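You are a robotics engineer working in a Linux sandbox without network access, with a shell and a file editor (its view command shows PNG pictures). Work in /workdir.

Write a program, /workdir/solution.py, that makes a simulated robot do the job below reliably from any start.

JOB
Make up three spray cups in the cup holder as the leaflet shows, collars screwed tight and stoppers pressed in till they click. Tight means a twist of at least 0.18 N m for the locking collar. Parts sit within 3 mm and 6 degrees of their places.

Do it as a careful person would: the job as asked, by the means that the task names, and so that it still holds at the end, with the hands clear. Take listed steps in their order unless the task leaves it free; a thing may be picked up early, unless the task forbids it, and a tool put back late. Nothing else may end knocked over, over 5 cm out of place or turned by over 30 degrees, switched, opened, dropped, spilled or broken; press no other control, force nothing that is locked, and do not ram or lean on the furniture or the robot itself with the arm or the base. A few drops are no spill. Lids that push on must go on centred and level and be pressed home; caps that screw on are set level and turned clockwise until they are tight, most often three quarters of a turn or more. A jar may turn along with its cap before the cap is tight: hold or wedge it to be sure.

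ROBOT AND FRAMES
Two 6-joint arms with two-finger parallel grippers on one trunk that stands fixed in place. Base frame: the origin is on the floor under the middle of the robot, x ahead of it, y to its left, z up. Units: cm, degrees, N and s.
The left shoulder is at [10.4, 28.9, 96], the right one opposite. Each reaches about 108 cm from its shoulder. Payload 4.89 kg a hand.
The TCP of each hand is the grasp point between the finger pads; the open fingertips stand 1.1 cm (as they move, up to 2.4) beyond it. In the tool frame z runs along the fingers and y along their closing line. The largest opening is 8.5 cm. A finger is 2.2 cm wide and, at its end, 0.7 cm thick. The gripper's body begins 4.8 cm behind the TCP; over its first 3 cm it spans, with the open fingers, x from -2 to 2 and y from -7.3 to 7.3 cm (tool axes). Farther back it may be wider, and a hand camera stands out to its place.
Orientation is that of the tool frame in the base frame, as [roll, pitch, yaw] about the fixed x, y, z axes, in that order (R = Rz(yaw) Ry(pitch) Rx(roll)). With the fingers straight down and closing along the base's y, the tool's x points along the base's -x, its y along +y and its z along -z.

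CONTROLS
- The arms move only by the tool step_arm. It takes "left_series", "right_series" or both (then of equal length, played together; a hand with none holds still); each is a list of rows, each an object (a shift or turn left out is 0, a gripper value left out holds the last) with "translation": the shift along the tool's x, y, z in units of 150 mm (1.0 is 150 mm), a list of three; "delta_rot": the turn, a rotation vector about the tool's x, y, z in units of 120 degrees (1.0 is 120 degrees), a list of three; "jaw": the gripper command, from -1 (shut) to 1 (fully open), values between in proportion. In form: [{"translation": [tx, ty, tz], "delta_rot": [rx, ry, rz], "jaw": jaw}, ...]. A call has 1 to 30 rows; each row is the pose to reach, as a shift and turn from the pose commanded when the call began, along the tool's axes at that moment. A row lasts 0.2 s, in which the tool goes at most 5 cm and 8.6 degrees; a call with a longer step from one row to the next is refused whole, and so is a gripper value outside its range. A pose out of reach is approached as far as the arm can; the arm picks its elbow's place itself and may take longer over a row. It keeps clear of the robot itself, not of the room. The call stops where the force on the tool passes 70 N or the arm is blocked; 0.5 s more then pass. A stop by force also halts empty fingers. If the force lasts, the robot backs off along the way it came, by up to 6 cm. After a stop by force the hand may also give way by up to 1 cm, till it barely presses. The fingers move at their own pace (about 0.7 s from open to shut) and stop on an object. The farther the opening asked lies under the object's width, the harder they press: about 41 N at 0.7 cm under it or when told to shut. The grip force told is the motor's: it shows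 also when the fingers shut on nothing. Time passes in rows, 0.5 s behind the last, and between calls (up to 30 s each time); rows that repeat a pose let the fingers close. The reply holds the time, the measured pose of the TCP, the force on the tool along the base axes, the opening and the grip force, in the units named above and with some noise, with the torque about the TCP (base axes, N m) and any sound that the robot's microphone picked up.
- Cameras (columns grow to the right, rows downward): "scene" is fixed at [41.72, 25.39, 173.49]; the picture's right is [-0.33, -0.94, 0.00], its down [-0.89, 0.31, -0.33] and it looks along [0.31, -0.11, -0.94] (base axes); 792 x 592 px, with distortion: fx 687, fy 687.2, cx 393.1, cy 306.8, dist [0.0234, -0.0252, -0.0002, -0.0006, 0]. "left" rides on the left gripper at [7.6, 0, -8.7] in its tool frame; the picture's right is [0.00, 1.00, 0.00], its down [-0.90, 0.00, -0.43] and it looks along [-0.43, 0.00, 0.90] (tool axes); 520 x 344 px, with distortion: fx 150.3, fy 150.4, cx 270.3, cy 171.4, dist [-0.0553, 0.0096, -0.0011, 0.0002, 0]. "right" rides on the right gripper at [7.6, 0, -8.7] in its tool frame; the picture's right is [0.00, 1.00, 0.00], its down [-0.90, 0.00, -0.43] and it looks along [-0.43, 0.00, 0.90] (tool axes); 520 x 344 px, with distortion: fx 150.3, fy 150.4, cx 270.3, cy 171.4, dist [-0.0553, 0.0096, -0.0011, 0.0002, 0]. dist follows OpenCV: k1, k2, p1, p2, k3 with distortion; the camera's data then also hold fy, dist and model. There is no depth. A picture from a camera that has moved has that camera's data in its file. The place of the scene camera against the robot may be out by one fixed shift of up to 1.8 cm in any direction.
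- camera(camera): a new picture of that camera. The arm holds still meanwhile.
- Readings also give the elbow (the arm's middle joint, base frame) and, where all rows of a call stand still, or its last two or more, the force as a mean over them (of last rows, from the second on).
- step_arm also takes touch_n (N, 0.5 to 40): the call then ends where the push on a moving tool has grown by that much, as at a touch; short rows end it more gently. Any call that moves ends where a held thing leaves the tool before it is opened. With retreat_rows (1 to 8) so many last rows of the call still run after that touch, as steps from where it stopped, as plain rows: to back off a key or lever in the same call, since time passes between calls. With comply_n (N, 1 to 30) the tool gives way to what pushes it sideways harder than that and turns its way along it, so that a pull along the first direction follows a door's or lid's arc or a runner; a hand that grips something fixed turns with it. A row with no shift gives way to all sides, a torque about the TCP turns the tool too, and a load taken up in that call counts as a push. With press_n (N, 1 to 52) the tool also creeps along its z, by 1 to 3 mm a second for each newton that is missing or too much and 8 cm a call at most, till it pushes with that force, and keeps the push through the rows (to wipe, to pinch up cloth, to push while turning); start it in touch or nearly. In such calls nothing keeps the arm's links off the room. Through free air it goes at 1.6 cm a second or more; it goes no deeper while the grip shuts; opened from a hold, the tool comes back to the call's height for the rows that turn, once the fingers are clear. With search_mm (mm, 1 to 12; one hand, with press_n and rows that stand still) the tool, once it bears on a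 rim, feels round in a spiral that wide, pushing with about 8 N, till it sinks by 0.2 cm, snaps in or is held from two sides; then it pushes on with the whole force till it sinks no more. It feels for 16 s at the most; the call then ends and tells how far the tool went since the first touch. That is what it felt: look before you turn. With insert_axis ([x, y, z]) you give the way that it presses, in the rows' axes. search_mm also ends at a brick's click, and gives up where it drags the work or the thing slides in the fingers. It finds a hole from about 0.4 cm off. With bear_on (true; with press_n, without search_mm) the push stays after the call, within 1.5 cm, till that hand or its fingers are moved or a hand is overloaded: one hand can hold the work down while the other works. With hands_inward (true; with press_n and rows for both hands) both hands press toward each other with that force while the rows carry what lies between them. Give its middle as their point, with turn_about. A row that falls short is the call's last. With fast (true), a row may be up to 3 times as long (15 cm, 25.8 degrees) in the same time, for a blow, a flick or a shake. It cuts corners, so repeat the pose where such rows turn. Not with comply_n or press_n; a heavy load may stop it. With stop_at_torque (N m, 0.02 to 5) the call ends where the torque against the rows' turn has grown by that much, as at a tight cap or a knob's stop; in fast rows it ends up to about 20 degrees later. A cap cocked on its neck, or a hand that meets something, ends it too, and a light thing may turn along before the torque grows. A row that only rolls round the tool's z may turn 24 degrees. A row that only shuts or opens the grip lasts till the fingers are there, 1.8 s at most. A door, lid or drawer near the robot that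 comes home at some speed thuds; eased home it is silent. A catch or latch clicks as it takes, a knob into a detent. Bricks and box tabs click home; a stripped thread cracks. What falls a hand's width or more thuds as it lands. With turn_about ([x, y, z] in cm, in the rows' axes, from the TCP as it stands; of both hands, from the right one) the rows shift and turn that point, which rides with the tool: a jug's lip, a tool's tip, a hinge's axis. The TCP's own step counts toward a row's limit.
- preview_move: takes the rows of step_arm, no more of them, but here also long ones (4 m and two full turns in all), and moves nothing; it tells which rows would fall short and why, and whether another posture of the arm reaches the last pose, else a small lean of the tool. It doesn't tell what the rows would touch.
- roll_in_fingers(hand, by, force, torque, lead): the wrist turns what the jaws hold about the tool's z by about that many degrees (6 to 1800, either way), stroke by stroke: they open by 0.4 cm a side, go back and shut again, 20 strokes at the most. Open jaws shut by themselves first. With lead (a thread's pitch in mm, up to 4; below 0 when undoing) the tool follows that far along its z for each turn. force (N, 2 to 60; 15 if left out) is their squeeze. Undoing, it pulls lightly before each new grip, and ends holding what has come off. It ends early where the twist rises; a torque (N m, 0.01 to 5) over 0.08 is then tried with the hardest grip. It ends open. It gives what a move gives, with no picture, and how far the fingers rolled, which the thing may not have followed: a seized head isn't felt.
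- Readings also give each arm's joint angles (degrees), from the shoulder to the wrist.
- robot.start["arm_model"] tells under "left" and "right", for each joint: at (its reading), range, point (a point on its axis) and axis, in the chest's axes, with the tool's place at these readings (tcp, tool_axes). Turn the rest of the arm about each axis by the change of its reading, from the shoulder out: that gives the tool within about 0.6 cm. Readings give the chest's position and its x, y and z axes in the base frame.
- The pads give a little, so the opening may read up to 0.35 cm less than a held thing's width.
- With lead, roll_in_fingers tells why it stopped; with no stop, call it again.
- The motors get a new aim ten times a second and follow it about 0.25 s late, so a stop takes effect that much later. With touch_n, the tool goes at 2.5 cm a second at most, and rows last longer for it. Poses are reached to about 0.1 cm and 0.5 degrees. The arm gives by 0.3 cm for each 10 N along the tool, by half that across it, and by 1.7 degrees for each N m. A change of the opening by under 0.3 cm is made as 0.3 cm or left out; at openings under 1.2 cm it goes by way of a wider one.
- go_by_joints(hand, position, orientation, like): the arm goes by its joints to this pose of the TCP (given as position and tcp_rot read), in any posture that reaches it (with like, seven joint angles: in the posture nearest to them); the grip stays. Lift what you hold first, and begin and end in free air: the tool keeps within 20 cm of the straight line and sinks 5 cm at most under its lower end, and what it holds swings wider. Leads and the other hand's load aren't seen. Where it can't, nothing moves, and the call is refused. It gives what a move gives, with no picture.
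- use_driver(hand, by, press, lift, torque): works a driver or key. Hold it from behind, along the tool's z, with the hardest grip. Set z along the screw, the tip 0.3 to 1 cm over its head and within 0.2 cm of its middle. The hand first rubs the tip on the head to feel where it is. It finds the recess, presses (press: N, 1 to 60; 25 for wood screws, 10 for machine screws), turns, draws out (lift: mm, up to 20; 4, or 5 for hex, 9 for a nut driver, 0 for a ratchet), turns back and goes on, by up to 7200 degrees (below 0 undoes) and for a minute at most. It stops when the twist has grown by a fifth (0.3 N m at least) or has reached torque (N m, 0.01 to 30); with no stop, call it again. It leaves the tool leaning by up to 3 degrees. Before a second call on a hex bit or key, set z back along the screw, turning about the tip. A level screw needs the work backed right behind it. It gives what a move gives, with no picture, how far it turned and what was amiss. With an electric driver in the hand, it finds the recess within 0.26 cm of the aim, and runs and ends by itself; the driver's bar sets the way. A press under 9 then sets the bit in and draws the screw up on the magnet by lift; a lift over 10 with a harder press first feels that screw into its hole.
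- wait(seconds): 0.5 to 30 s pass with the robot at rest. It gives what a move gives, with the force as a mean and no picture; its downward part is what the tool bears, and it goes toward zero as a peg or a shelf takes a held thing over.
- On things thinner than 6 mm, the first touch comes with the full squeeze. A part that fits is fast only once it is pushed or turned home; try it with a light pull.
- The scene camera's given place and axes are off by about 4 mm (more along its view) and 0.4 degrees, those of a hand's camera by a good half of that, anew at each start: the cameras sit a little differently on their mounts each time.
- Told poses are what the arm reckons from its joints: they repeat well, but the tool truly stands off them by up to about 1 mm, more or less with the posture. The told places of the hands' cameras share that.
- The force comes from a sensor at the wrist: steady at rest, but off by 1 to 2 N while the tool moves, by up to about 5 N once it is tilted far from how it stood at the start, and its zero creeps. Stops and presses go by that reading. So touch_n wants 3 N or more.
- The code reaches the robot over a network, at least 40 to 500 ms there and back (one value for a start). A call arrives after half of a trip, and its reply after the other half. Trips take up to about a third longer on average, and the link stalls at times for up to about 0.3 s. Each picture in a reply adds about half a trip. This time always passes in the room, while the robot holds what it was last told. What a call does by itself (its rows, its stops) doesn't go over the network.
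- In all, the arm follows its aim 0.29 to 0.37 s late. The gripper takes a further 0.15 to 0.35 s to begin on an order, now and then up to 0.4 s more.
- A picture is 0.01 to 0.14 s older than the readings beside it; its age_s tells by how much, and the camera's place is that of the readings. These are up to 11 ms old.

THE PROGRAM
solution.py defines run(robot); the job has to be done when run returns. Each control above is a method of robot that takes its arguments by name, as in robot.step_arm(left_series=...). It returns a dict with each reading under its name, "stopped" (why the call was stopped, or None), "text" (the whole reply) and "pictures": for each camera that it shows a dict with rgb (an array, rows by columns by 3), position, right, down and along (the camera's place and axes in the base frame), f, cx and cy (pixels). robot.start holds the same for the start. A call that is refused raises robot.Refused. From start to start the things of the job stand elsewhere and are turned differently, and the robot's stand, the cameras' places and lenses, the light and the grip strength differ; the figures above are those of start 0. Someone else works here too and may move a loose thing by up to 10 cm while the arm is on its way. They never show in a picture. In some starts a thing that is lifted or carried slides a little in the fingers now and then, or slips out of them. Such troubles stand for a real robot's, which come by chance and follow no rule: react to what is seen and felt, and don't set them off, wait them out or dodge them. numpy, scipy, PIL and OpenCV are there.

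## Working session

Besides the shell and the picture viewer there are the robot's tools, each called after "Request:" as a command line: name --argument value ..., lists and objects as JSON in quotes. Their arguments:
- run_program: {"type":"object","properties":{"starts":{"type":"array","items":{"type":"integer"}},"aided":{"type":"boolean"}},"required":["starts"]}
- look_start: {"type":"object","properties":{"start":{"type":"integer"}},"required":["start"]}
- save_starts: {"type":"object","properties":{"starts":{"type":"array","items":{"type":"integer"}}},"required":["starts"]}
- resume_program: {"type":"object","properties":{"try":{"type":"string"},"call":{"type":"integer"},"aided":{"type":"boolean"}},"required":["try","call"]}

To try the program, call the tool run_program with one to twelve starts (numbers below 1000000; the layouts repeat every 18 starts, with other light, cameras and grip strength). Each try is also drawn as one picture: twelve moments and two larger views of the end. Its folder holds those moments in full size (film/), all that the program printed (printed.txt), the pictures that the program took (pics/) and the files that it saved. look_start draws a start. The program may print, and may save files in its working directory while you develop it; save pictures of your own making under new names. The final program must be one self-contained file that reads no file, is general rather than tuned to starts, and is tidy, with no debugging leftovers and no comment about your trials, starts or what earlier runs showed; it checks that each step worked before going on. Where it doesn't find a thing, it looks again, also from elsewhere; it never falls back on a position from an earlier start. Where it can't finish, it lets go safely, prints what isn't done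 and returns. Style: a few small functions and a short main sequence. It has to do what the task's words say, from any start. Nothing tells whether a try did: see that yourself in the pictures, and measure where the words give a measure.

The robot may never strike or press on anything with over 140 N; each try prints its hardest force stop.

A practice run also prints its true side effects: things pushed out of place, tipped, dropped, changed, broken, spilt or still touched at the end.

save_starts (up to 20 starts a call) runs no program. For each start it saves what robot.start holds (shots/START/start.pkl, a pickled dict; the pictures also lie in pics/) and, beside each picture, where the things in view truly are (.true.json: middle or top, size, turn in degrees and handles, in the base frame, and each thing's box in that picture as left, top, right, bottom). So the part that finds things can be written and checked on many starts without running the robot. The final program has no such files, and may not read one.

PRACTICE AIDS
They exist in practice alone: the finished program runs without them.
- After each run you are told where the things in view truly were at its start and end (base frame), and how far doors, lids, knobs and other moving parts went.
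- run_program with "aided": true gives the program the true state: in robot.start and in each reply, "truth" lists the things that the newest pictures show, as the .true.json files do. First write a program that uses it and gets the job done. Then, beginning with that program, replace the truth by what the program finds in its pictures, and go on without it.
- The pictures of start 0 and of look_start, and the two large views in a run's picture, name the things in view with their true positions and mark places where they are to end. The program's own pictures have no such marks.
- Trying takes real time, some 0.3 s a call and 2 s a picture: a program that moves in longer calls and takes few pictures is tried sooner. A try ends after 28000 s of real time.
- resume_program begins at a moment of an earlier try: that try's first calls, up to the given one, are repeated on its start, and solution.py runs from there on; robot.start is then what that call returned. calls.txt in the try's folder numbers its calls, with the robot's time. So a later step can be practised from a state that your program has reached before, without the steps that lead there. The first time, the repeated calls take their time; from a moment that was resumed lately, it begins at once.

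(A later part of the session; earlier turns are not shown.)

```bash
cd /workdir; ls; wc -l src/*.py; for s in 1019 1015 1020 1021 1012; do echo == $s; grep '^#' runs/041_start$s/log.txt | cut -c1-220 | head -70; done
```

```text
dev
pics
runs
shots
solution.py
src
src_v1
src_v2
src_v3
src_v4
src_v5
src_v6
start0
tab.py
   89 src/a_base.py
  127 src/b_arm.py
  154 src/c_view.py
  226 src/d_part.py
  138 src/e_map.py
  190 src/f_plan.py
  357 src/g_job.py
 1281 total
== 1019
# t61 c48 FOUND cup:3 liner:3 lid:3 collar:3 stopper:3 sock 2 minmatch 0.49
# t100 c52 sight right 0 0 [ 0.02 -0.01] 0.93 [73.01 -9.83 77.25]
# t100 c52 PLAN cup [63.97 12.83 77.62] 0 right lean 0 h 6 tw 180 cost 0.0 | tilt 0 roll -5 -> [73.03 -9.84 78.6 ] tilt 0 roll -5 
# t104 c55 approach True 0.49 err [0.02 0.08 0.03] tilt 0/0
# t112 c59 picked -0.01 28.5
# t121 c66 load err [0.11 0.02 0.03] tilt 0/0
# t128 c67 lowered short 0.0 F [-0.3  0.3  0.8] 
# t136 c72 sight right 0 1 [ 0.12 -0.1 ] 0.19 err [ 0.13 -0.03  0.  ] tilt 0/0
# t159 c77 sight left 1 0 [-0.01 -0.02] 0.99 [72.9  -0.89 77.25]
# t159 c77 PLAN cup [60.76 39.07 78.88] 0 left lean 0 h 6 tw 180 cost 0.1 | tilt 0 roll -0 -> [72.89 -0.91 78.6 ] tilt 0 roll 37 
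# t163 c80 approach True 0.67 err [-0.05  0.16  0.09] tilt 0/0
# t171 c84 picked -0.09 21.3
# t181 c91 load err [-0.02  0.13  0.1 ] tilt 0/1
# t187 c92 lowered short 0.08 F [ 0.4 -1.2  1.4] 
# t196 c97 sight left 1 1 [-0.04 -0.04] 0.24 err [-0.04  0.17  0.  ] tilt 0/0
# t201 c100 sight left 2 0 [-0.04 -0.01] 1.0 [72.91  7.91 77.25]
# t201 c100 PLAN cup [65.37 23.03 78.82] 0 left lean 0 h 6 tw 180 cost 0.2 | tilt 0 roll 3 -> [72.87  7.9  78.6 ] tilt 0 roll 43 
# t204 c103 approach True 0.65 err [-0.02  0.14  0.02] tilt 0/0
# t214 c107 picked -0.09 21.2
# t221 c112 load err [0.12 0.08 0.03] tilt 0/1
# t227 c113 lowered short 0.0 F [ 0.2 -0.3  1.9] 
# t236 c118 sight left 2 1 [-0.08  0.01] 0.23 err [0.03 0.12 0.  ] tilt 0/0
# t239 c120 sight left 0 1 [ 0.05 -0.09] 0.17 err [-0.06  0.12  0.  ] tilt 0/0
# t239 c120 PLAN liner [76.85 26.26 78.67] 0 left lean 0 h 6 tw 180 cost 0.4 | tilt 0 roll -3 -> [72.94 -9.78 78.9 ] tilt 0 roll 11 
# t244 c123 approach True 0.80 err [-0.05  0.15  0.06] tilt 0/0
# t253 c127 picked -0.02 7.4
# t260 c133 load err [0.01 0.05 0.04] tilt 0/0
# t272 c135 lowered short -0.33 F [ 0.3  0.4 -0.3] 
# t281 c140 PRINT liner 1: the top of the stack is not as it should be
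# t305 c145 sight right 0 2 [ 0.05 -0.14] 0.7 err [ 0.06 -0.07  0.  ] tilt 0/0
# t326 c151 ADOPTED [1, 1, 1] [2, 1, 1]
# t348 c171 FOUND cup:0 liner:2 lid:3 collar:3 stopper:3 sock 2 minmatch 0.55
# t378 c174 sight left 1 1 [-0.06 -0.06] 0.26 err [-0.06  0.15  0.  ] tilt 0/0
# t378 c174 PLAN liner [68.66 36.84 78.71] 0 left lean 0 h 6 tw 180 cost 0.1 | tilt 0 roll 3 -> [72.84 -0.95 78.9 ] tilt 0 roll 17 
# t383 c177 approach True 0.94 err [-0.04  0.13  0.08] tilt 0/0
# t391 c181 picked -0.02 8.1
# t398 c187 load err [0.02 0.08 0.03] tilt 0/0
# t409 c189 lowered short -0.2 F [0.4 0.2 1.4] 
# t418 c194 sight left 1 2 [-0.07 -0.04] 0.76 err [-0.07  0.07  0.  ] tilt 0/0
# t418 c194 PLAN liner [82.19 20.38 76.16] 84 left lean 84 h 3.8 tw 0 cost 4.2 | tilt 0 roll -10 -> [61.95  7.04 76.17] tilt 0 roll 159 STAGE
# t437 c201 approach True 0.55 err [-0.01  0.08  0.1 ] tilt 84/84
# t446 c205 picked 0.06 12.1
# t456 c210 load err [-0.11  0.08  0.11] tilt 85/85
# t466 c212 lowered short 0.01 F [ 0.6 -0.2  0.3] 
# t478 c219 sight left 2 1 [-0.08  0.  ] 0.22 err [0.03 0.11 0.  ] tilt 0/0
# t478 c219 PLAN liner [61.87  7.13 76.14] 84 left lean 30 h 6 tw 180 cost 3.6 | tilt 54 roll -20 -> [72.83  7.91 78.9 ] tilt 30 roll -45 
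# t498 c226 approach True 0.78 err [-0.    0.14  0.08] tilt 84/84
# t506 c230 picked -0.06 7.4
# t512 c234 load err [0.06 0.09 0.14] tilt 0/0
# t522 c236 lowered short -0.25 F [ 0.7 -0.6  1.1] 
# t530 c241 sight left 2 2 [-0.11  0.01] 0.79 err [0.   0.12 0.  ] tilt 0/0
# t552 c245 sight right 2 2 [-0.06 -0.08] 0.76 err [ 0.11 -0.11  0.  ] tilt 0/0
# t552 c245 PLAN lid [ 62.81 -29.56  77.03] 0 right lean 0 h 2.6 tw 0 cost 0.3 | tilt 0 roll 1 -> [72.91  7.69 83.4 ] tilt 0 roll -3 
# t568 c248 approach True 0.81 err [ 0.1  -0.05  0.05] tilt 0/0
# t576 c252 picked 0.03 27.0
# t583 c258 load err [ 0.11 -0.02  0.08] tilt 0/0
# t587 c259 lowered short 0.09 F [0.3 0.6 0.7] 
# t596 c264 sight right 2 3 [-0.08 -0.12] 0.35 err [ 0.09 -0.05 -0.  ] tilt 0/0
# t600 c266 sight right 1 2 [-0.04 -0.07] 0.75 err [ 0.05 -0.1   0.  ] tilt 0/0
# t600 c266 PLAN lid [ 62.84 -38.36  77.02] 0 right lean 0 h 2.6 tw 180 cost 0.0 | tilt 0 roll -3 -> [72.95 -1.1  83.4 ] tilt 0 roll 2 
# t617 c269 approach True 0.94 err [ 0.13 -0.05  0.03] tilt 0/0
# t626 c273 picked -0.01 27.5
# t632 c279 load err [0.12 0.01 0.01] tilt 0/1
# t637 c280 lowered short 0.07 F [-0.2  0.6  0.5] 
# t644 c285 sight right 1 3 [-0.07 -0.13] 0.37 err [ 0.12 -0.06 -0.  ] tilt 0/0
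# t647 c287 sight right 0 2 [ 0.07 -0.12] 0.71 err [ 0.08 -0.05  0.  ] tilt 0/0
# t647 c287 PLAN lid [ 62.78 -20.71  76.97] 0 right lean 0 h 2.6 tw 180 cost 0.0 | tilt 0 roll 1 -> [73.08 -9.95 83.4 ] tilt 0 roll -5 
# t658 c290 approach True 0.75 err [ 0.12 -0.05  0.04] tilt 0/0
# t666 c294 picked 0.03 27.0
# t670 c298 load err [0.1  0.14 0.01] tilt 0/0
== 1015
# t67 c48 FOUND cup:3 liner:3 lid:3 collar:3 stopper:3 sock 5 minmatch 0.56
# t103 c52 sight left 0 0 [ 0.03 -0.04] 1.0 [72.91 -9.8  77.25]
# t103 c52 PLAN cup [63.31 13.59 77.59] 0 left lean 0 h 6 tw 180 cost 0.3 | tilt 0 roll 3 -> [72.94 -9.84 78.6 ] tilt 0 roll 1 
# t109 c55 approach True 0.56 err [ 0.02 -0.01  0.03] tilt 0/0
# t118 c59 picked -0.01 21.9
# t129 c66 load err [-0.06  0.03  0.02] tilt 0/0
# t136 c67 lowered short 0.03 F [-0.2 -0.4  0.5] 
# t144 c72 sight left 0 1 [-0.02 -0.06] 0.28 err [-0.01 -0.06  0.  ] tilt 0/0
# t151 c75 sight left 1 0 [-0.02 -0.05] 1.09 [72.9  -0.99 77.25]
# t151 c75 PLAN cup [64.76 27.32 78.83] 0 left lean 0 h 6 tw 0 cost 0.2 | tilt 0 roll -21 -> [72.88 -1.04 78.6 ] tilt 0 roll 37 
# t156 c78 approach True 0.67 err [-0.02  0.    0.03] tilt 0/0
# t165 c82 picked -0.1 21.5
# t175 c89 load err [ 0.03  0.07 -0.63] tilt 0/1
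# t181 c90 lowered short -0.26 F [-0.4  0.7  0.3] 
# t190 c95 sight left 1 1 [ 0.03 -0.06] 0.31 err [ 0.03 -0.05  0.  ] tilt 0/0
# t195 c98 sight left 2 0 [-0.02 -0.03] 1.08 [72.89  7.81 77.25]
# t195 c98 PLAN cup [69.52 35.71 78.88] 0 left lean 0 h 6 tw 0 cost 0.2 | tilt 0 roll 10 -> [72.87  7.78 78.6 ] tilt 0 roll 3 
# t199 c101 approach True 0.67 err [-0.07 -0.01  0.05] tilt 0/0
# t208 c105 picked -0.04 21.3
# t217 c110 load err [-0.07 -0.02  0.04] tilt 0/0
# t223 c111 lowered short 0.08 F [-0.5 -0.3  1.2] 
# t232 c116 sight left 2 1 [ 0.03 -0.08] 0.25 err [0.02 0.03 0.  ] tilt 0/0
# t236 c118 sight left 0 1 [-0.02 -0.03] 0.31 err [-0.01 -0.03  0.  ] tilt 0/0
# t236 c118 PLAN liner [75.34 26.4  78.68] 0 left lean 0 h 6 tw 180 cost 0.6 | tilt 0 roll -46 -> [72.89 -9.83 78.9 ] tilt 0 roll 11 
# t240 c121 approach True 0.88 err [-0.05  0.02  0.05] tilt 0/0
# t249 c125 picked -0.05 7.3
# t256 c131 load err [-0.06  0.03 -0.24] tilt 0/0
# t268 c133 lowered short -0.18 F [-0.6 -0.3 -0.1] 
# t276 c138 sight left 0 2 [0.02 0.08] 0.8 err [ 0.02 -0.02  0.  ] tilt 0/0
# t279 c140 sight left 1 1 [ 0.   -0.04] 0.31 err [-0.   -0.03  0.  ] tilt 0/0
# t279 c140 PLAN liner [74.13 18.37 78.67] 0 left lean 0 h 6 tw 180 cost 0.2 | tilt 0 roll 4 -> [72.9  -1.03 78.9 ] tilt 0 roll 17 
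# t283 c143 approach True 0.78 err [ 0.06 -0.01  0.05] tilt 0/0
# t292 c147 picked 0.06 10.3
# t293 c148 PRINT liner 2: stopped in row 2 (left hand): the held thing left the tool; the commanded pose is now the measured one
# t360 c177 FOUND cup:0 liner:2 lid:3 collar:3 stopper:3 sock 3 minmatch 0.53
# t360 c177 PLAN liner [73.36 15.79 77.23] 85 left lean 84 h 3.8 tw 180 cost 4.3 | tilt 1 roll -90 -> [62.41 -0.95 76.17] tilt 0 roll -27 STAGE
# t392 c184 approach True 0.53 err [ 0.03 -0.14  0.04] tilt 84/87
# t401 c188 picked 0.07 12.6
# t409 c194 load err [-0.13 -0.05  0.09] tilt 84/87
# t419 c196 lowered short 0.05 F [-0.6 -0.3  1.4] 
# t427 c202 sight left 1 1 [ 0.03 -0.03] 0.32 err [ 0.03 -0.02  0.  ] tilt 0/0
# t427 c202 PLAN liner [62.53 -0.89 76.18] 84 left lean 30 h 6 tw 180 cost 3.8 | tilt 54 roll -25 -> [72.93 -1.02 78.9 ] tilt 30 roll -106 
# t447 c209 approach True 0.64 err [-0.01  0.01  0.07] tilt 84/84
# t456 c213 picked -0.02 7.1
# t463 c217 load err [-0.01  0.08  0.12] tilt 0/0
# t473 c219 lowered short -0.28 F [2.1 0.3 0.3] 
# t481 c224 sight left 1 2 [-0.04 -0.08] 0.84 err [-0.04 -0.07  0.  ] tilt 0/0
# t481 c224 PLAN liner [78.65 43.39 76.21] 85 left lean 105 h 4.5 tw 180 cost 5.9 | tilt 20 roll 105 -> [62.41  7.05 76.17] tilt 21 roll -57 STAGE
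# t505 c231 approach True 0.77 err [-0.01 -0.    0.03] tilt 85/84
# t515 c235 picked 0.12 13.6
# t524 c239 load err [-0.04  0.02 -0.04] tilt 84/84
# t534 c241 lowered short -0.08 F [0.5 0.1 1.2] 
# t542 c247 sight left 2 1 [ 0.01 -0.1 ] 0.27 err [-0.    0.01  0.  ] tilt 0/0
# t542 c247 PLAN liner [62.51  6.89 76.15] 85 left lean 30 h 6 tw 0 cost 3.8 | tilt 55 roll 95 -> [72.9   7.71 78.9 ] tilt 30 roll 14 
# t561 c254 approach True 0.64 err [ 0.01 -0.05  0.06] tilt 84/84
# t570 c258 picked -0.02 7.2
# t577 c262 load err [-0.26  0.19  0.17] tilt 0/4
# t581 c263 lowered short 4.42 F [ 0.9  0.6 -0.1] BLOCKED
# t584 c266 load err [-0.66  0.43  0.11] tilt 0/14
# t586 c267 lowered short 4.6 F [0.9 0.7 0.7] BLOCKED
# t588 c270 load err [-1.1   0.82 -0.09] tilt 0/23
# t590 c271 lowered short 4.8 F [ 2.   1.1 -0.8] BLOCKED
# t593 c274 load err [-1.2   0.92 -0.15] tilt 0/26
# t596 c275 lowered short 4.4 F [0.6 0.7 0.4] BLOCKED
# t598 c278 load err [-1.58  1.09 -0.48] tilt 0/35
# t608 c280 lowered short -0.2 F [0.4 1.5 1.6] 
# t617 c285 PRINT liner 3: the top of the stack is not as it should be
# t647 c307 FOUND cup:0 liner:1 lid:3 collar:3 stopper:3 sock 4 minmatch 0.43
# t647 c307 PLAN liner [81.13  0.09 76.14] 85 right lean 84 h 3.8 tw 180 cost 5.4 | tilt 10 roll -114 -> [62.41  7.05 76.17] tilt 0 roll -14 STAGE
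# t688 c316 approach True 0.43 err [0.12 0.08 0.05] tilt 84/84
== 1020
# t78 c48 FOUND cup:3 liner:3 lid:3 collar:3 stopper:3 sock 2 minmatch 0.42
# t113 c52 sight left 0 0 [-0.02  0.03] 0.86 [82.98 -4.8  77.25]
# t113 c52 PLAN cup [70.85 23.89 78.82] 0 left lean 15 h 6.1 tw 0 cost 1.8 | tilt 15 roll -29 -> [82.96 -4.77 78.6 ] tilt 15 roll 8 
# t120 c55 approach True 0.48 err [0.06 0.03 0.04] tilt 0/0
# t130 c59 picked -0.07 30.1
# t142 c66 load err [ 0.08 -0.06  0.04] tilt 0/0
# t149 c67 lowered short 0.04 F [ 1.4 -0.7  1.9] 
# t160 c72 sight left 0 1 [-0.06  0.13] 0.17 err [0.02 0.03 0.  ] tilt 0/0
# t168 c75 sight left 1 0 [0.05 0.03] 0.89 [82.95  4.   77.25]
# t168 c75 PLAN cup [71.72 32.8  78.82] 0 left lean 0 h 6 tw 180 cost 0.6 | tilt 0 roll -1 -> [83.    4.03 78.6 ] tilt 0 roll 43 
# t175 c78 approach True 0.58 err [0.03 0.01 0.01] tilt 0/0
# t184 c82 picked -0.11 30.1
# t195 c89 load err [ 0.05 -0.03  0.01] tilt 0/0
# t202 c90 lowered short 0.03 F [ 0.6 -0.1  1.1] 
# t212 c95 sight left 1 1 [0.1  0.06] 0.2 err [0.05 0.06 0.  ] tilt 0/0
# t212 c95 PLAN cup [69.98 49.06 76.24] 87 left lean 105 h 4.5 tw 180 cost 5.4 | tilt 18 roll 96 -> [72.   11.95 76.33] tilt 18 roll -12 STAGE
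# t237 c102 approach True 0.77 err [ 0.06  0.07 -0.07] tilt 87/87
# t247 c106 picked -0.01 30.0
# t255 c110 load err [-0.04  0.01 -0.03] tilt 88/88
# t266 c112 lowered short -0.11 F [ 1.5 -1.   1.2] 
# t277 c119 sight left 2 0 [0.08 0.01] 0.9 [82.92 12.8  77.25]
# t277 c119 PLAN cup [71.94 11.96 76.26] 87 left lean 30 h 6.2 tw 180 cost 3.8 | tilt 57 roll -12 -> [83.   12.81 78.6 ] tilt 30 roll -81 
# t293 c127 approach True 0.61 err [-0.06  0.04 -0.06] tilt 87/87
# t303 c131 picked -0.11 29.7
# t313 c136 load err [ 0.05 -0.11  0.1 ] tilt 0/1
# t320 c137 lowered short 0.17 F [ 1.7 -1.4  1.8] 
# t327 c142 sight left 2 1 [0.09 0.17] 0.19 err [0.11 0.07 0.  ] tilt 0/0
# t331 c144 sight left 0 1 [-0.05  0.12] 0.17 err [0.03 0.02 0.  ] tilt 0/0
# t331 c144 PLAN liner [81.99 43.52 78.67] 0 left lean 15 h 6 tw 0 cost 1.8 | tilt 15 roll 0 -> [82.93 -4.68 78.9 ] tilt 15 roll 8 
# t338 c147 approach True 0.89 err [0.   0.01 0.07] tilt 0/0
# t347 c151 picked -0.05 10.5
# t355 c157 load err [0.03 0.09 0.04] tilt 0/0
# t367 c159 lowered short -0.21 F [ 2.  -0.2  0.8] 
# t379 c165 sight left 0 2 [-0.07  0.17] 0.46 err [-0.09  0.07  0.  ] tilt 0/0
# t382 c167 sight left 1 1 [0.11 0.09] 0.21 err [0.06 0.09 0.  ] tilt 0/0
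# t382 c167 PLAN liner [86.74 23.29 78.56] 1 left lean 0 h 6 tw 180 cost 0.7 | tilt 1 roll -12 -> [83.06  4.09 78.9 ] tilt 0 roll 23 
# t388 c170 approach True 0.70 err [ 0.08  0.02 -0.01] tilt 0/0
# t398 c174 picked -0.05 9.8
# t405 c180 load err [ 0.02 -0.09 -0.1 ] tilt 0/0
# t416 c182 lowered short -0.23 F [0.9 0.  0.7] 
# t427 c187 sight left 1 2 [0.13 0.12] 0.51 err [-0.02  0.02  0.  ] tilt 0/0
# t427 c187 PLAN liner [93.61 31.43 76.09] 84 left lean 84 h 3.8 tw 0 cost 5.1 | tilt 0 roll -1 -> [72.   11.95 76.17] tilt 0 roll 166 STAGE
# t450 c194 approach True 0.42 err [0.09 0.03 0.08] tilt 84/84
# t460 c198 picked 0.05 13.2
# t471 c203 load err [-0.01 -0.09  0.12] tilt 85/85
# t482 c205 lowered short -0.02 F [ 1.5 -0.1  1.2] 
# t497 c212 sight left 2 1 [0.06 0.16] 0.19 err [0.08 0.06 0.  ] tilt 0/0
# t497 c212 PLAN liner [72.03 12.06 76.13] 84 left lean 30 h 6 tw 180 cost 3.7 | tilt 54 roll -12 -> [82.98 12.96 78.9 ] tilt 30 roll -81 
# t518 c220 approach True 0.72 err [0.03 0.04 0.03] tilt 84/84
# t528 c224 picked -0.09 9.3
# t535 c228 load err [ 0.03 -0.    0.19] tilt 0/0
# t546 c230 lowered short -0.26 F [ 1.5 -0.2  1. ] 
# t554 c235 sight left 2 2 [0.11 0.22] 0.54 err [0.03 0.02 0.  ] tilt 0/0
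# t580 c239 sight right 2 2 [0.04 0.21] 0.48 err [ 0.11 -0.09  0.  ] tilt 0/0
# t580 c239 PLAN lid [ 72.94 -18.85  77.09] 0 right lean 15 h 2.7 tw 0 cost 2.3 | tilt 15 roll 10 -> [83.11 12.91 83.4 ] tilt 15 roll -3 
# t595 c242 approach True 0.91 err [ 0.13 -0.06  0.09] tilt 0/0
# t604 c246 picked -0.04 21.6
# t612 c252 load err [0.1  0.09 0.13] tilt 0/0
# t616 c253 lowered short 0.13 F [0.5 0.5 0.4] 
# t628 c259 sight right 2 3 [0.15 0.08] 0.41 err [ 0.22 -0.02 -0.  ] tilt 0/0
# t635 c261 sight right 1 2 [0.11 0.1 ] 0.46 err [ 0.05 -0.1   0.  ] tilt 0/0
# t635 c261 PLAN lid [ 72.21 -26.96  77.06] 0 right lean 15 h 2.7 tw 0 cost 1.8 | tilt 15 roll 3 -> [83.15  4.   83.4 ] tilt 15 roll 2 
# t648 c264 approach True 0.90 err [ 0.14 -0.07  0.07] tilt 0/0
# t658 c268 picked 0.0 19.5
# t665 c274 load err [ 0.18 -0.    0.12] tilt 0/0
# t670 c275 lowered short 0.08 F [0.3 0.3 0.3] 
# t681 c280 sight right 1 3 [ 0.15 -0.05] 0.49 err [ 0.19 -0.14 -0.  ] tilt 0/0
# t687 c282 sight right 0 2 [0.03 0.1 ] 0.46 err [ 0.04 -0.1   0.  ] tilt 0/0
# t687 c282 PLAN lid [ 70.57 -38.43  76.46] 34 right lean 0 h 2.6 tw 180 cost 1.3 | tilt 34 roll 65 -> [83.04 -4.8  83.4 ] tilt 0 roll -3 
# t710 c289 approach True 0.71 err [ 0.12 -0.03  0.03] tilt 33/31
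== 1021
# t62 c48 FOUND cup:3 liner:3 lid:3 collar:3 stopper:3 sock 1 minmatch 0.43
# t101 c52 sight left 0 0 [0.08 0.07] 0.87 [67.92 -9.83 77.25]
# t101 c52 PLAN cup [58.82 26.96 78.77] 0 left lean 0 h 6 tw 0 cost 0.2 | tilt 0 roll -58 -> [68.   -9.76 78.6 ] tilt 0 roll -0 
# t106 c55 approach True 0.53 err [0.12 0.06 0.03] tilt 0/0
# t114 c59 picked -0.01 21.5
# t124 c66 load err [ 0.05 -0.05 -0.05] tilt 0/0
# t130 c67 lowered short -0.0 F [-0.1 -0.3  1.5] 
# t139 c72 sight left 0 1 [0.07 0.17] 0.18 err [0.09 0.04 0.  ] tilt 0/0
# t144 c75 sight left 1 0 [0.02 0.03] 0.88 [67.96 -1.03 77.25]
# t144 c75 PLAN cup [56.54 19.57 78.81] 0 left lean 0 h 6 tw 0 cost 0.1 | tilt 0 roll -4 -> [67.98 -1.   78.6 ] tilt 0 roll 35 
# t148 c78 approach True 0.47 err [0.08 0.05 0.05] tilt 0/0
# t156 c82 picked -0.01 21.4
# t165 c89 load err [ 0.02 -0.09  0.04] tilt 0/0
# t171 c90 lowered short 0.07 F [-0.1 -0.1  1.8] 
# t179 c95 sight left 1 1 [0.15 0.11] 0.22 err [ 0.1  -0.02  0.  ] tilt 0/0
# t179 c95 PLAN cup [59.82 44.07 76.17] 87 left lean 105 h 4.5 tw 180 cost 5.3 | tilt 18 roll 100 -> [56.88  6.97 76.33] tilt 18 roll -19 STAGE
# t205 c102 approach True 0.79 err [ 0.14  0.11 -0.03] tilt 87/87
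# t213 c106 picked 0.0 25.1
# t221 c110 load err [-0.08  0.07 -0.06] tilt 87/87
# t231 c112 lowered short -0.07 F [ 0.6 -0.6  2.2] 
# t240 c119 sight left 2 0 [-0.03  0.06] 0.9 [68.    7.77 77.25]
# t240 c119 PLAN cup [57.08  7.09 76.3 ] 87 left lean 30 h 6.2 tw 180 cost 3.7 | tilt 57 roll -21 -> [67.97  7.83 78.6 ] tilt 30 roll -46 
# t252 c127 approach True 0.58 err [ 0.01 -0.01 -0.07] tilt 87/87
# t260 c131 picked -0.05 21.1
# t270 c136 load err [-0.05 -0.06 -0.06] tilt 0/0
# t277 c137 lowered short -0.06 F [ 1.  -1.7  2.3] 
# t284 c142 sight left 2 1 [0.09 0.11] 0.21 err [0.09 0.08 0.  ] tilt 0/0
# t287 c144 sight left 0 1 [0.08 0.14] 0.19 err [0.1  0.01 0.  ] tilt 0/0
# t287 c144 PLAN liner [72.27 34.1  78.61] 1 left lean 0 h 6 tw 180 cost 0.2 | tilt 1 roll -48 -> [68.   -9.69 78.9 ] tilt 0 roll 10 
# t292 c147 approach True 0.70 err [0.12 0.03 0.05] tilt 0/0
# t300 c151 picked -0.01 7.5
# t308 c157 load err [-0.01 -0.03  0.06] tilt 0/1
# t319 c159 lowered short -0.19 F [0.4 0.  1.2] 
# t328 c164 sight left 0 2 [-0.    0.12] 0.55 err [0.02 0.09 0.  ] tilt 0/0
# t330 c166 sight left 1 1 [0.14 0.13] 0.22 err [ 0.09 -0.    0.  ] tilt 0/0
# t330 c166 PLAN liner [70.63 26.78 78.62] 0 left lean 0 h 6 tw 180 cost 0.1 | tilt 0 roll -1 -> [68.09 -0.9  78.9 ] tilt 0 roll 15 
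# t333 c169 approach True 0.75 err [0.13 0.02 0.01] tilt 0/0
# t342 c173 picked -0.01 8.5
# t348 c179 load err [ 0.09 -0.02  0.04] tilt 0/0
# t360 c181 lowered short -0.26 F [0.  0.2 1.4] 
# t368 c186 sight left 1 2 [0.08 0.24] 0.65 err [0.04 0.11 0.  ] tilt 0/0
# t370 c188 sight left 2 1 [0.06 0.13] 0.22 err [0.06 0.1  0.  ] tilt 0/0
# t370 c188 PLAN liner [75.64 18.22 77.42] 56 left lean 55 h 6.1 tw 0 cost 5.0 | tilt 1 roll -3 -> [68.06  7.9  78.9 ] tilt 55 roll 19 
# t378 c193 approach True 0.43 err [ 0.15 -0.04 -0.08] tilt 57/59
# t386 c197 picked 0.01 7.5
# t392 c202 load err [ 0.07 -0.04  0.21] tilt 0/3
# t402 c204 lowered short -0.23 F [-0.2  1.3  1.6] 
# t409 c209 sight left 2 2 [0.13 0.16] 0.67 err [0.12 0.03 0.  ] tilt 0/0
# t432 c213 sight right 2 2 [0.12 0.09] 0.7 err [-0.06 -0.04  0.  ] tilt 0/0
# t432 c213 PLAN lid [ 57.64 -20.75  77.02] 0 right lean 0 h 2.6 tw 180 cost 0.0 | tilt 0 roll 1 -> [67.94  7.86 83.4 ] tilt 0 roll -1 
# t446 c216 approach True 0.96 err [-0.06 -0.05  0.02] tilt 0/0
# t454 c220 picked 0.01 26.5
# t461 c226 load err [-0.07 -0.02  0.07] tilt 0/0
# t465 c227 lowered short 0.07 F [0.  0.5 1.1] 
# t472 c232 sight right 2 3 [0.15 0.07] 0.38 err [-0.13  0.04 -0.  ] tilt 0/0
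# t476 c234 sight right 1 2 [0.04 0.17] 0.75 err [-0.15  0.04  0.  ] tilt 0/0
# t476 c234 PLAN lid [ 58.05 -40.44  76.97] 0 right lean 0 h 2.6 tw 180 cost 0.0 | tilt 0 roll -2 -> [67.85 -0.86 83.4 ] tilt 0 roll 3 
# t496 c237 approach True 0.88 err [-0.06 -0.03  0.03] tilt 0/0
# t504 c241 picked -0.04 22.4
# t511 c247 load err [-0.04  0.04 -0.02] tilt 0/0
# t515 c248 lowered short 0.05 F [0.1 0.3 1.3] 
# t522 c253 sight right 1 3 [0.01 0.13] 0.71 err [-0.08  0.   -0.  ] tilt 0/0
# t526 c255 sight right 0 2 [-0.03  0.08] 0.49 err [-0.13  0.05  0.  ] tilt 0/0
# t526 c255 PLAN lid [ 59.44 -28.95  77.  ] 0 right lean 0 h 2.6 tw 180 cost 0.0 | tilt 0 roll -4 -> [67.77 -9.75 83.4 ] tilt 0 roll -4 
# t539 c258 approach True 0.95 err [-0.07 -0.06 -0.03] tilt 0/0
# t548 c262 picked 0.06 27.7
# t554 c266 load err [-0.15  0.05 -0.03] tilt 0/1
# t558 c267 lowered short 0.02 F [-1.1  0.8  1.7] 
# t564 c272 sight right 0 3 [-0.03  0.08] 0.68 err [-0.12 -0.05 -0.  ] tilt 0/0
# t568 c274 sight right 2 3 [0.19 0.08] 0.4 err [-0.1   0.05 -0.  ] tilt 0/0
== 1012
# t76 c48 FOUND cup:3 liner:3 lid:3 collar:3 stopper:3 sock 3 minmatch 0.55
# t112 c52 sight left 0 0 [ 0.03 -0.05] 0.91 [72.86 -9.89 77.25]
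# t112 c52 PLAN cup [64.7  26.89 78.8 ] 0 left lean 0 h 6 tw 180 cost 0.3 | tilt 0 roll 0 -> [72.89 -9.94 78.6 ] tilt 0 roll 1 
# t118 c55 approach True 0.72 err [ 0.   -0.11  0.  ] tilt 0/0
# t128 c59 picked -0.01 31.8
# t138 c66 load err [-0.05 -0.06  0.01] tilt 1/1
# t146 c67 lowered short -0.02 F [ 0.2 -0.2  1.4] 
# t155 c72 sight left 0 1 [ 0.02 -0.02] 0.21 err [-0.02 -0.01  0.  ] tilt 0/0
# t162 c75 sight left 1 0 [ 0.04 -0.05] 0.97 [72.87 -1.09 77.25]
# t162 c75 PLAN cup [69.5  37.59 78.82] 0 left lean 0 h 6 tw 180 cost 0.1 | tilt 0 roll 3 -> [72.91 -1.14 78.6 ] tilt 0 roll 37 
# t168 c78 approach True 0.71 err [ 0.01 -0.12  0.01] tilt 0/0
# t177 c82 picked -0.01 29.0
# t188 c89 load err [-0.07 -0.08  0.01] tilt 0/0
# t195 c90 lowered short 0.02 F [ 0.4 -0.2  1.5] 
# t204 c95 sight left 1 1 [ 0.11 -0.  ] 0.24 err [-0.02 -0.09  0.  ] tilt 0/0
# t210 c98 sight left 2 0 [ 0.03 -0.08] 0.97 [72.87  7.7  77.25]
# t210 c98 PLAN cup [63.49  9.39 76.38] 87 left lean 45 h 6.2 tw 0 cost 5.8 | tilt 46 roll 36 -> [72.9   7.62 78.6 ] tilt 45 roll -6 
# t223 c106 approach True 0.72 err [ 0.08 -0.17 -0.03] tilt 87/87
# t233 c110 picked -0.05 28.1
# t243 c115 load err [-0.13 -0.04  0.18] tilt 0/1
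# t250 c116 lowered short 0.18 F [1.5 0.  2. ] 
# t257 c121 sight left 2 1 [ 0.07 -0.11] 0.27 err [ 0.04 -0.11  0.  ] tilt 0/0
# t261 c123 sight left 0 1 [ 0.02 -0.03] 0.21 err [-0.02 -0.02  0.  ] tilt 0/0
# t261 c123 PLAN liner [76.6  27.37 78.6 ] 0 left lean 0 h 6 tw 180 cost 0.4 | tilt 0 roll -0 -> [72.88 -9.92 78.9 ] tilt 0 roll 11 
# t267 c126 approach True 0.92 err [ 0.01 -0.12 -0.  ] tilt 0/0
# t277 c130 picked -0.06 9.4
# t284 c136 load err [ 0.   -0.12 -0.  ] tilt 0/0
# t296 c138 lowered short -0.3 F [ 0.8 -0.9  0.7] 
# t306 c143 sight left 0 2 [0.01 0.05] 0.86 err [-0.03 -0.05  0.  ] tilt 0/0
# t309 c145 sight left 1 1 [ 0.11 -0.  ] 0.26 err [-0.02 -0.09  0.  ] tilt 0/0
# t309 c145 PLAN liner [75.39 17.25 78.6 ] 0 left lean 0 h 6 tw 180 cost 0.2 | tilt 0 roll 1 -> [72.98 -1.09 78.9 ] tilt 0 roll 17 
# t314 c148 approach True 0.79 err [ 0.01 -0.13  0.01] tilt 0/0
# t323 c152 picked -0.02 8.5
# t327 c154 PRINT liner 2: stopped in row 3 (left hand): the held thing left the tool; the commanded pose is now the measured one
# t400 c183 FOUND cup:0 liner:2 lid:3 collar:3 stopper:3 sock 3 minmatch 0.59
# t426 c186 sight left 1 1 [ 0.11 -0.01] 0.25 err [-0.02 -0.1   0.  ] tilt 0/0
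# t426 c186 PLAN liner [62.76  5.8  76.26] 84 left lean 30 h 6 tw 0 cost 4.9 | tilt 56 roll -51 -> [72.98 -1.1  78.9 ] tilt 30 roll 74 
# t447 c193 approach True 0.62 err [ 0.04 -0.11 -0.02] tilt 84/84
# t457 c197 picked -0.06 7.7
# t465 c201 load err [-0.06 -0.03  0.03] tilt 0/2
# t477 c203 lowered short -0.29 F [0.6 0.  0. ] 
# t487 c208 sight left 1 2 [ 0.11 -0.05] 0.9 err [-0.02 -0.04  0.  ] tilt 0/0
# t487 c208 PLAN liner [82.47 35.71 76.18] 84 left lean 84 h 3.8 tw 0 cost 4.2 | tilt 0 roll 3 -> [62.36  7.03 76.17] tilt 0 roll 160 STAGE
# t500 c215 approach True 0.59 err [ 0.07 -0.16 -0.02] tilt 84/84
# t509 c219 picked 0.06 14.4
# t520 c224 load err [-0.14  0.03 -0.03] tilt 84/84
# t530 c226 lowered short -0.11 F [ 0.3 -0.6  0.8] 
# t544 c233 sight left 2 1 [ 0.08 -0.1 ] 0.28 err [ 0.05 -0.1   0.  ] tilt 0/0
# t544 c233 PLAN liner [62.35  6.93 76.13] 84 left lean 30 h 6 tw 180 cost 3.6 | tilt 54 roll -20 -> [72.95  7.6  78.9 ] tilt 30 roll -45 
# t565 c240 approach True 0.64 err [-0.03 -0.07  0.02] tilt 84/84
# t574 c244 picked -0.06 8.4
# t581 c248 load err [ 0.06 -0.06  0.18] tilt 0/1
# t592 c250 lowered short -0.28 F [ 0.7 -0.1  0.3] 
# t600 c255 sight left 2 2 [ 0.14 -0.11] 0.88 err [ 0.01 -0.11  0.  ] tilt 0/0
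# t624 c259 sight right 2 2 [ 0.1  -0.11] 0.83 err [-0.01  0.15  0.  ] tilt 0/0
# t624 c259 PLAN lid [ 62.9  -18.59  77.13] 0 right lean 0 h 2.6 tw 0 cost 0.3 | tilt 0 roll 2 -> [72.99  7.85 83.4 ] tilt 0 roll -3 
# t636 c262 approach True 0.87 err [-0.04  0.2   0.07] tilt 0/0
# t646 c266 picked -0.08 30.3
# t653 c272 load err [-0.04  0.08 -0.33] tilt 0/0
# t658 c273 lowered short -0.23 F [ 0.9 -0.1  0.5] 
# t668 c278 sight right 2 3 [ 0.12 -0.02] 1.05 err [ 0.    0.14 -0.  ] tilt 0/0
# t673 c280 sight right 1 2 [ 0.12 -0.04] 0.88 err [-0.03  0.22  0.  ] tilt 0/0
# t673 c280 PLAN lid [ 62.63 -29.28  77.08] 0 right lean 0 h 2.6 tw 180 cost 0.0 | tilt 0 roll -2 -> [72.97 -0.88 83.4 ] tilt 0 roll 2 
# t688 c283 approach True 0.73 err [-0.04  0.19  0.1 ] tilt 0/0
# t697 c287 picked 0.03 23.8
# t706 c293 load err [-0.12  0.07  0.12] tilt 0/1
# t710 c294 lowered short 0.14 F [0.2 0.2 1.8] 
# t719 c299 sight right 1 3 [0.2 0. ] 1.01 err [-0.05  0.16 -0.  ] tilt 0/0
# t722 c301 sight right 0 2 [0.06 0.09] 0.8 err [-0.03  0.25  0.  ] tilt 0/0
# t722 c301 PLAN lid [ 60.24 -43.15  76.5 ] 35 right lean 0 h 2.6 tw 180 cost 0.9 | tilt 35 roll 54 -> [72.87 -9.55 83.4 ] tilt 0 roll -5 
```

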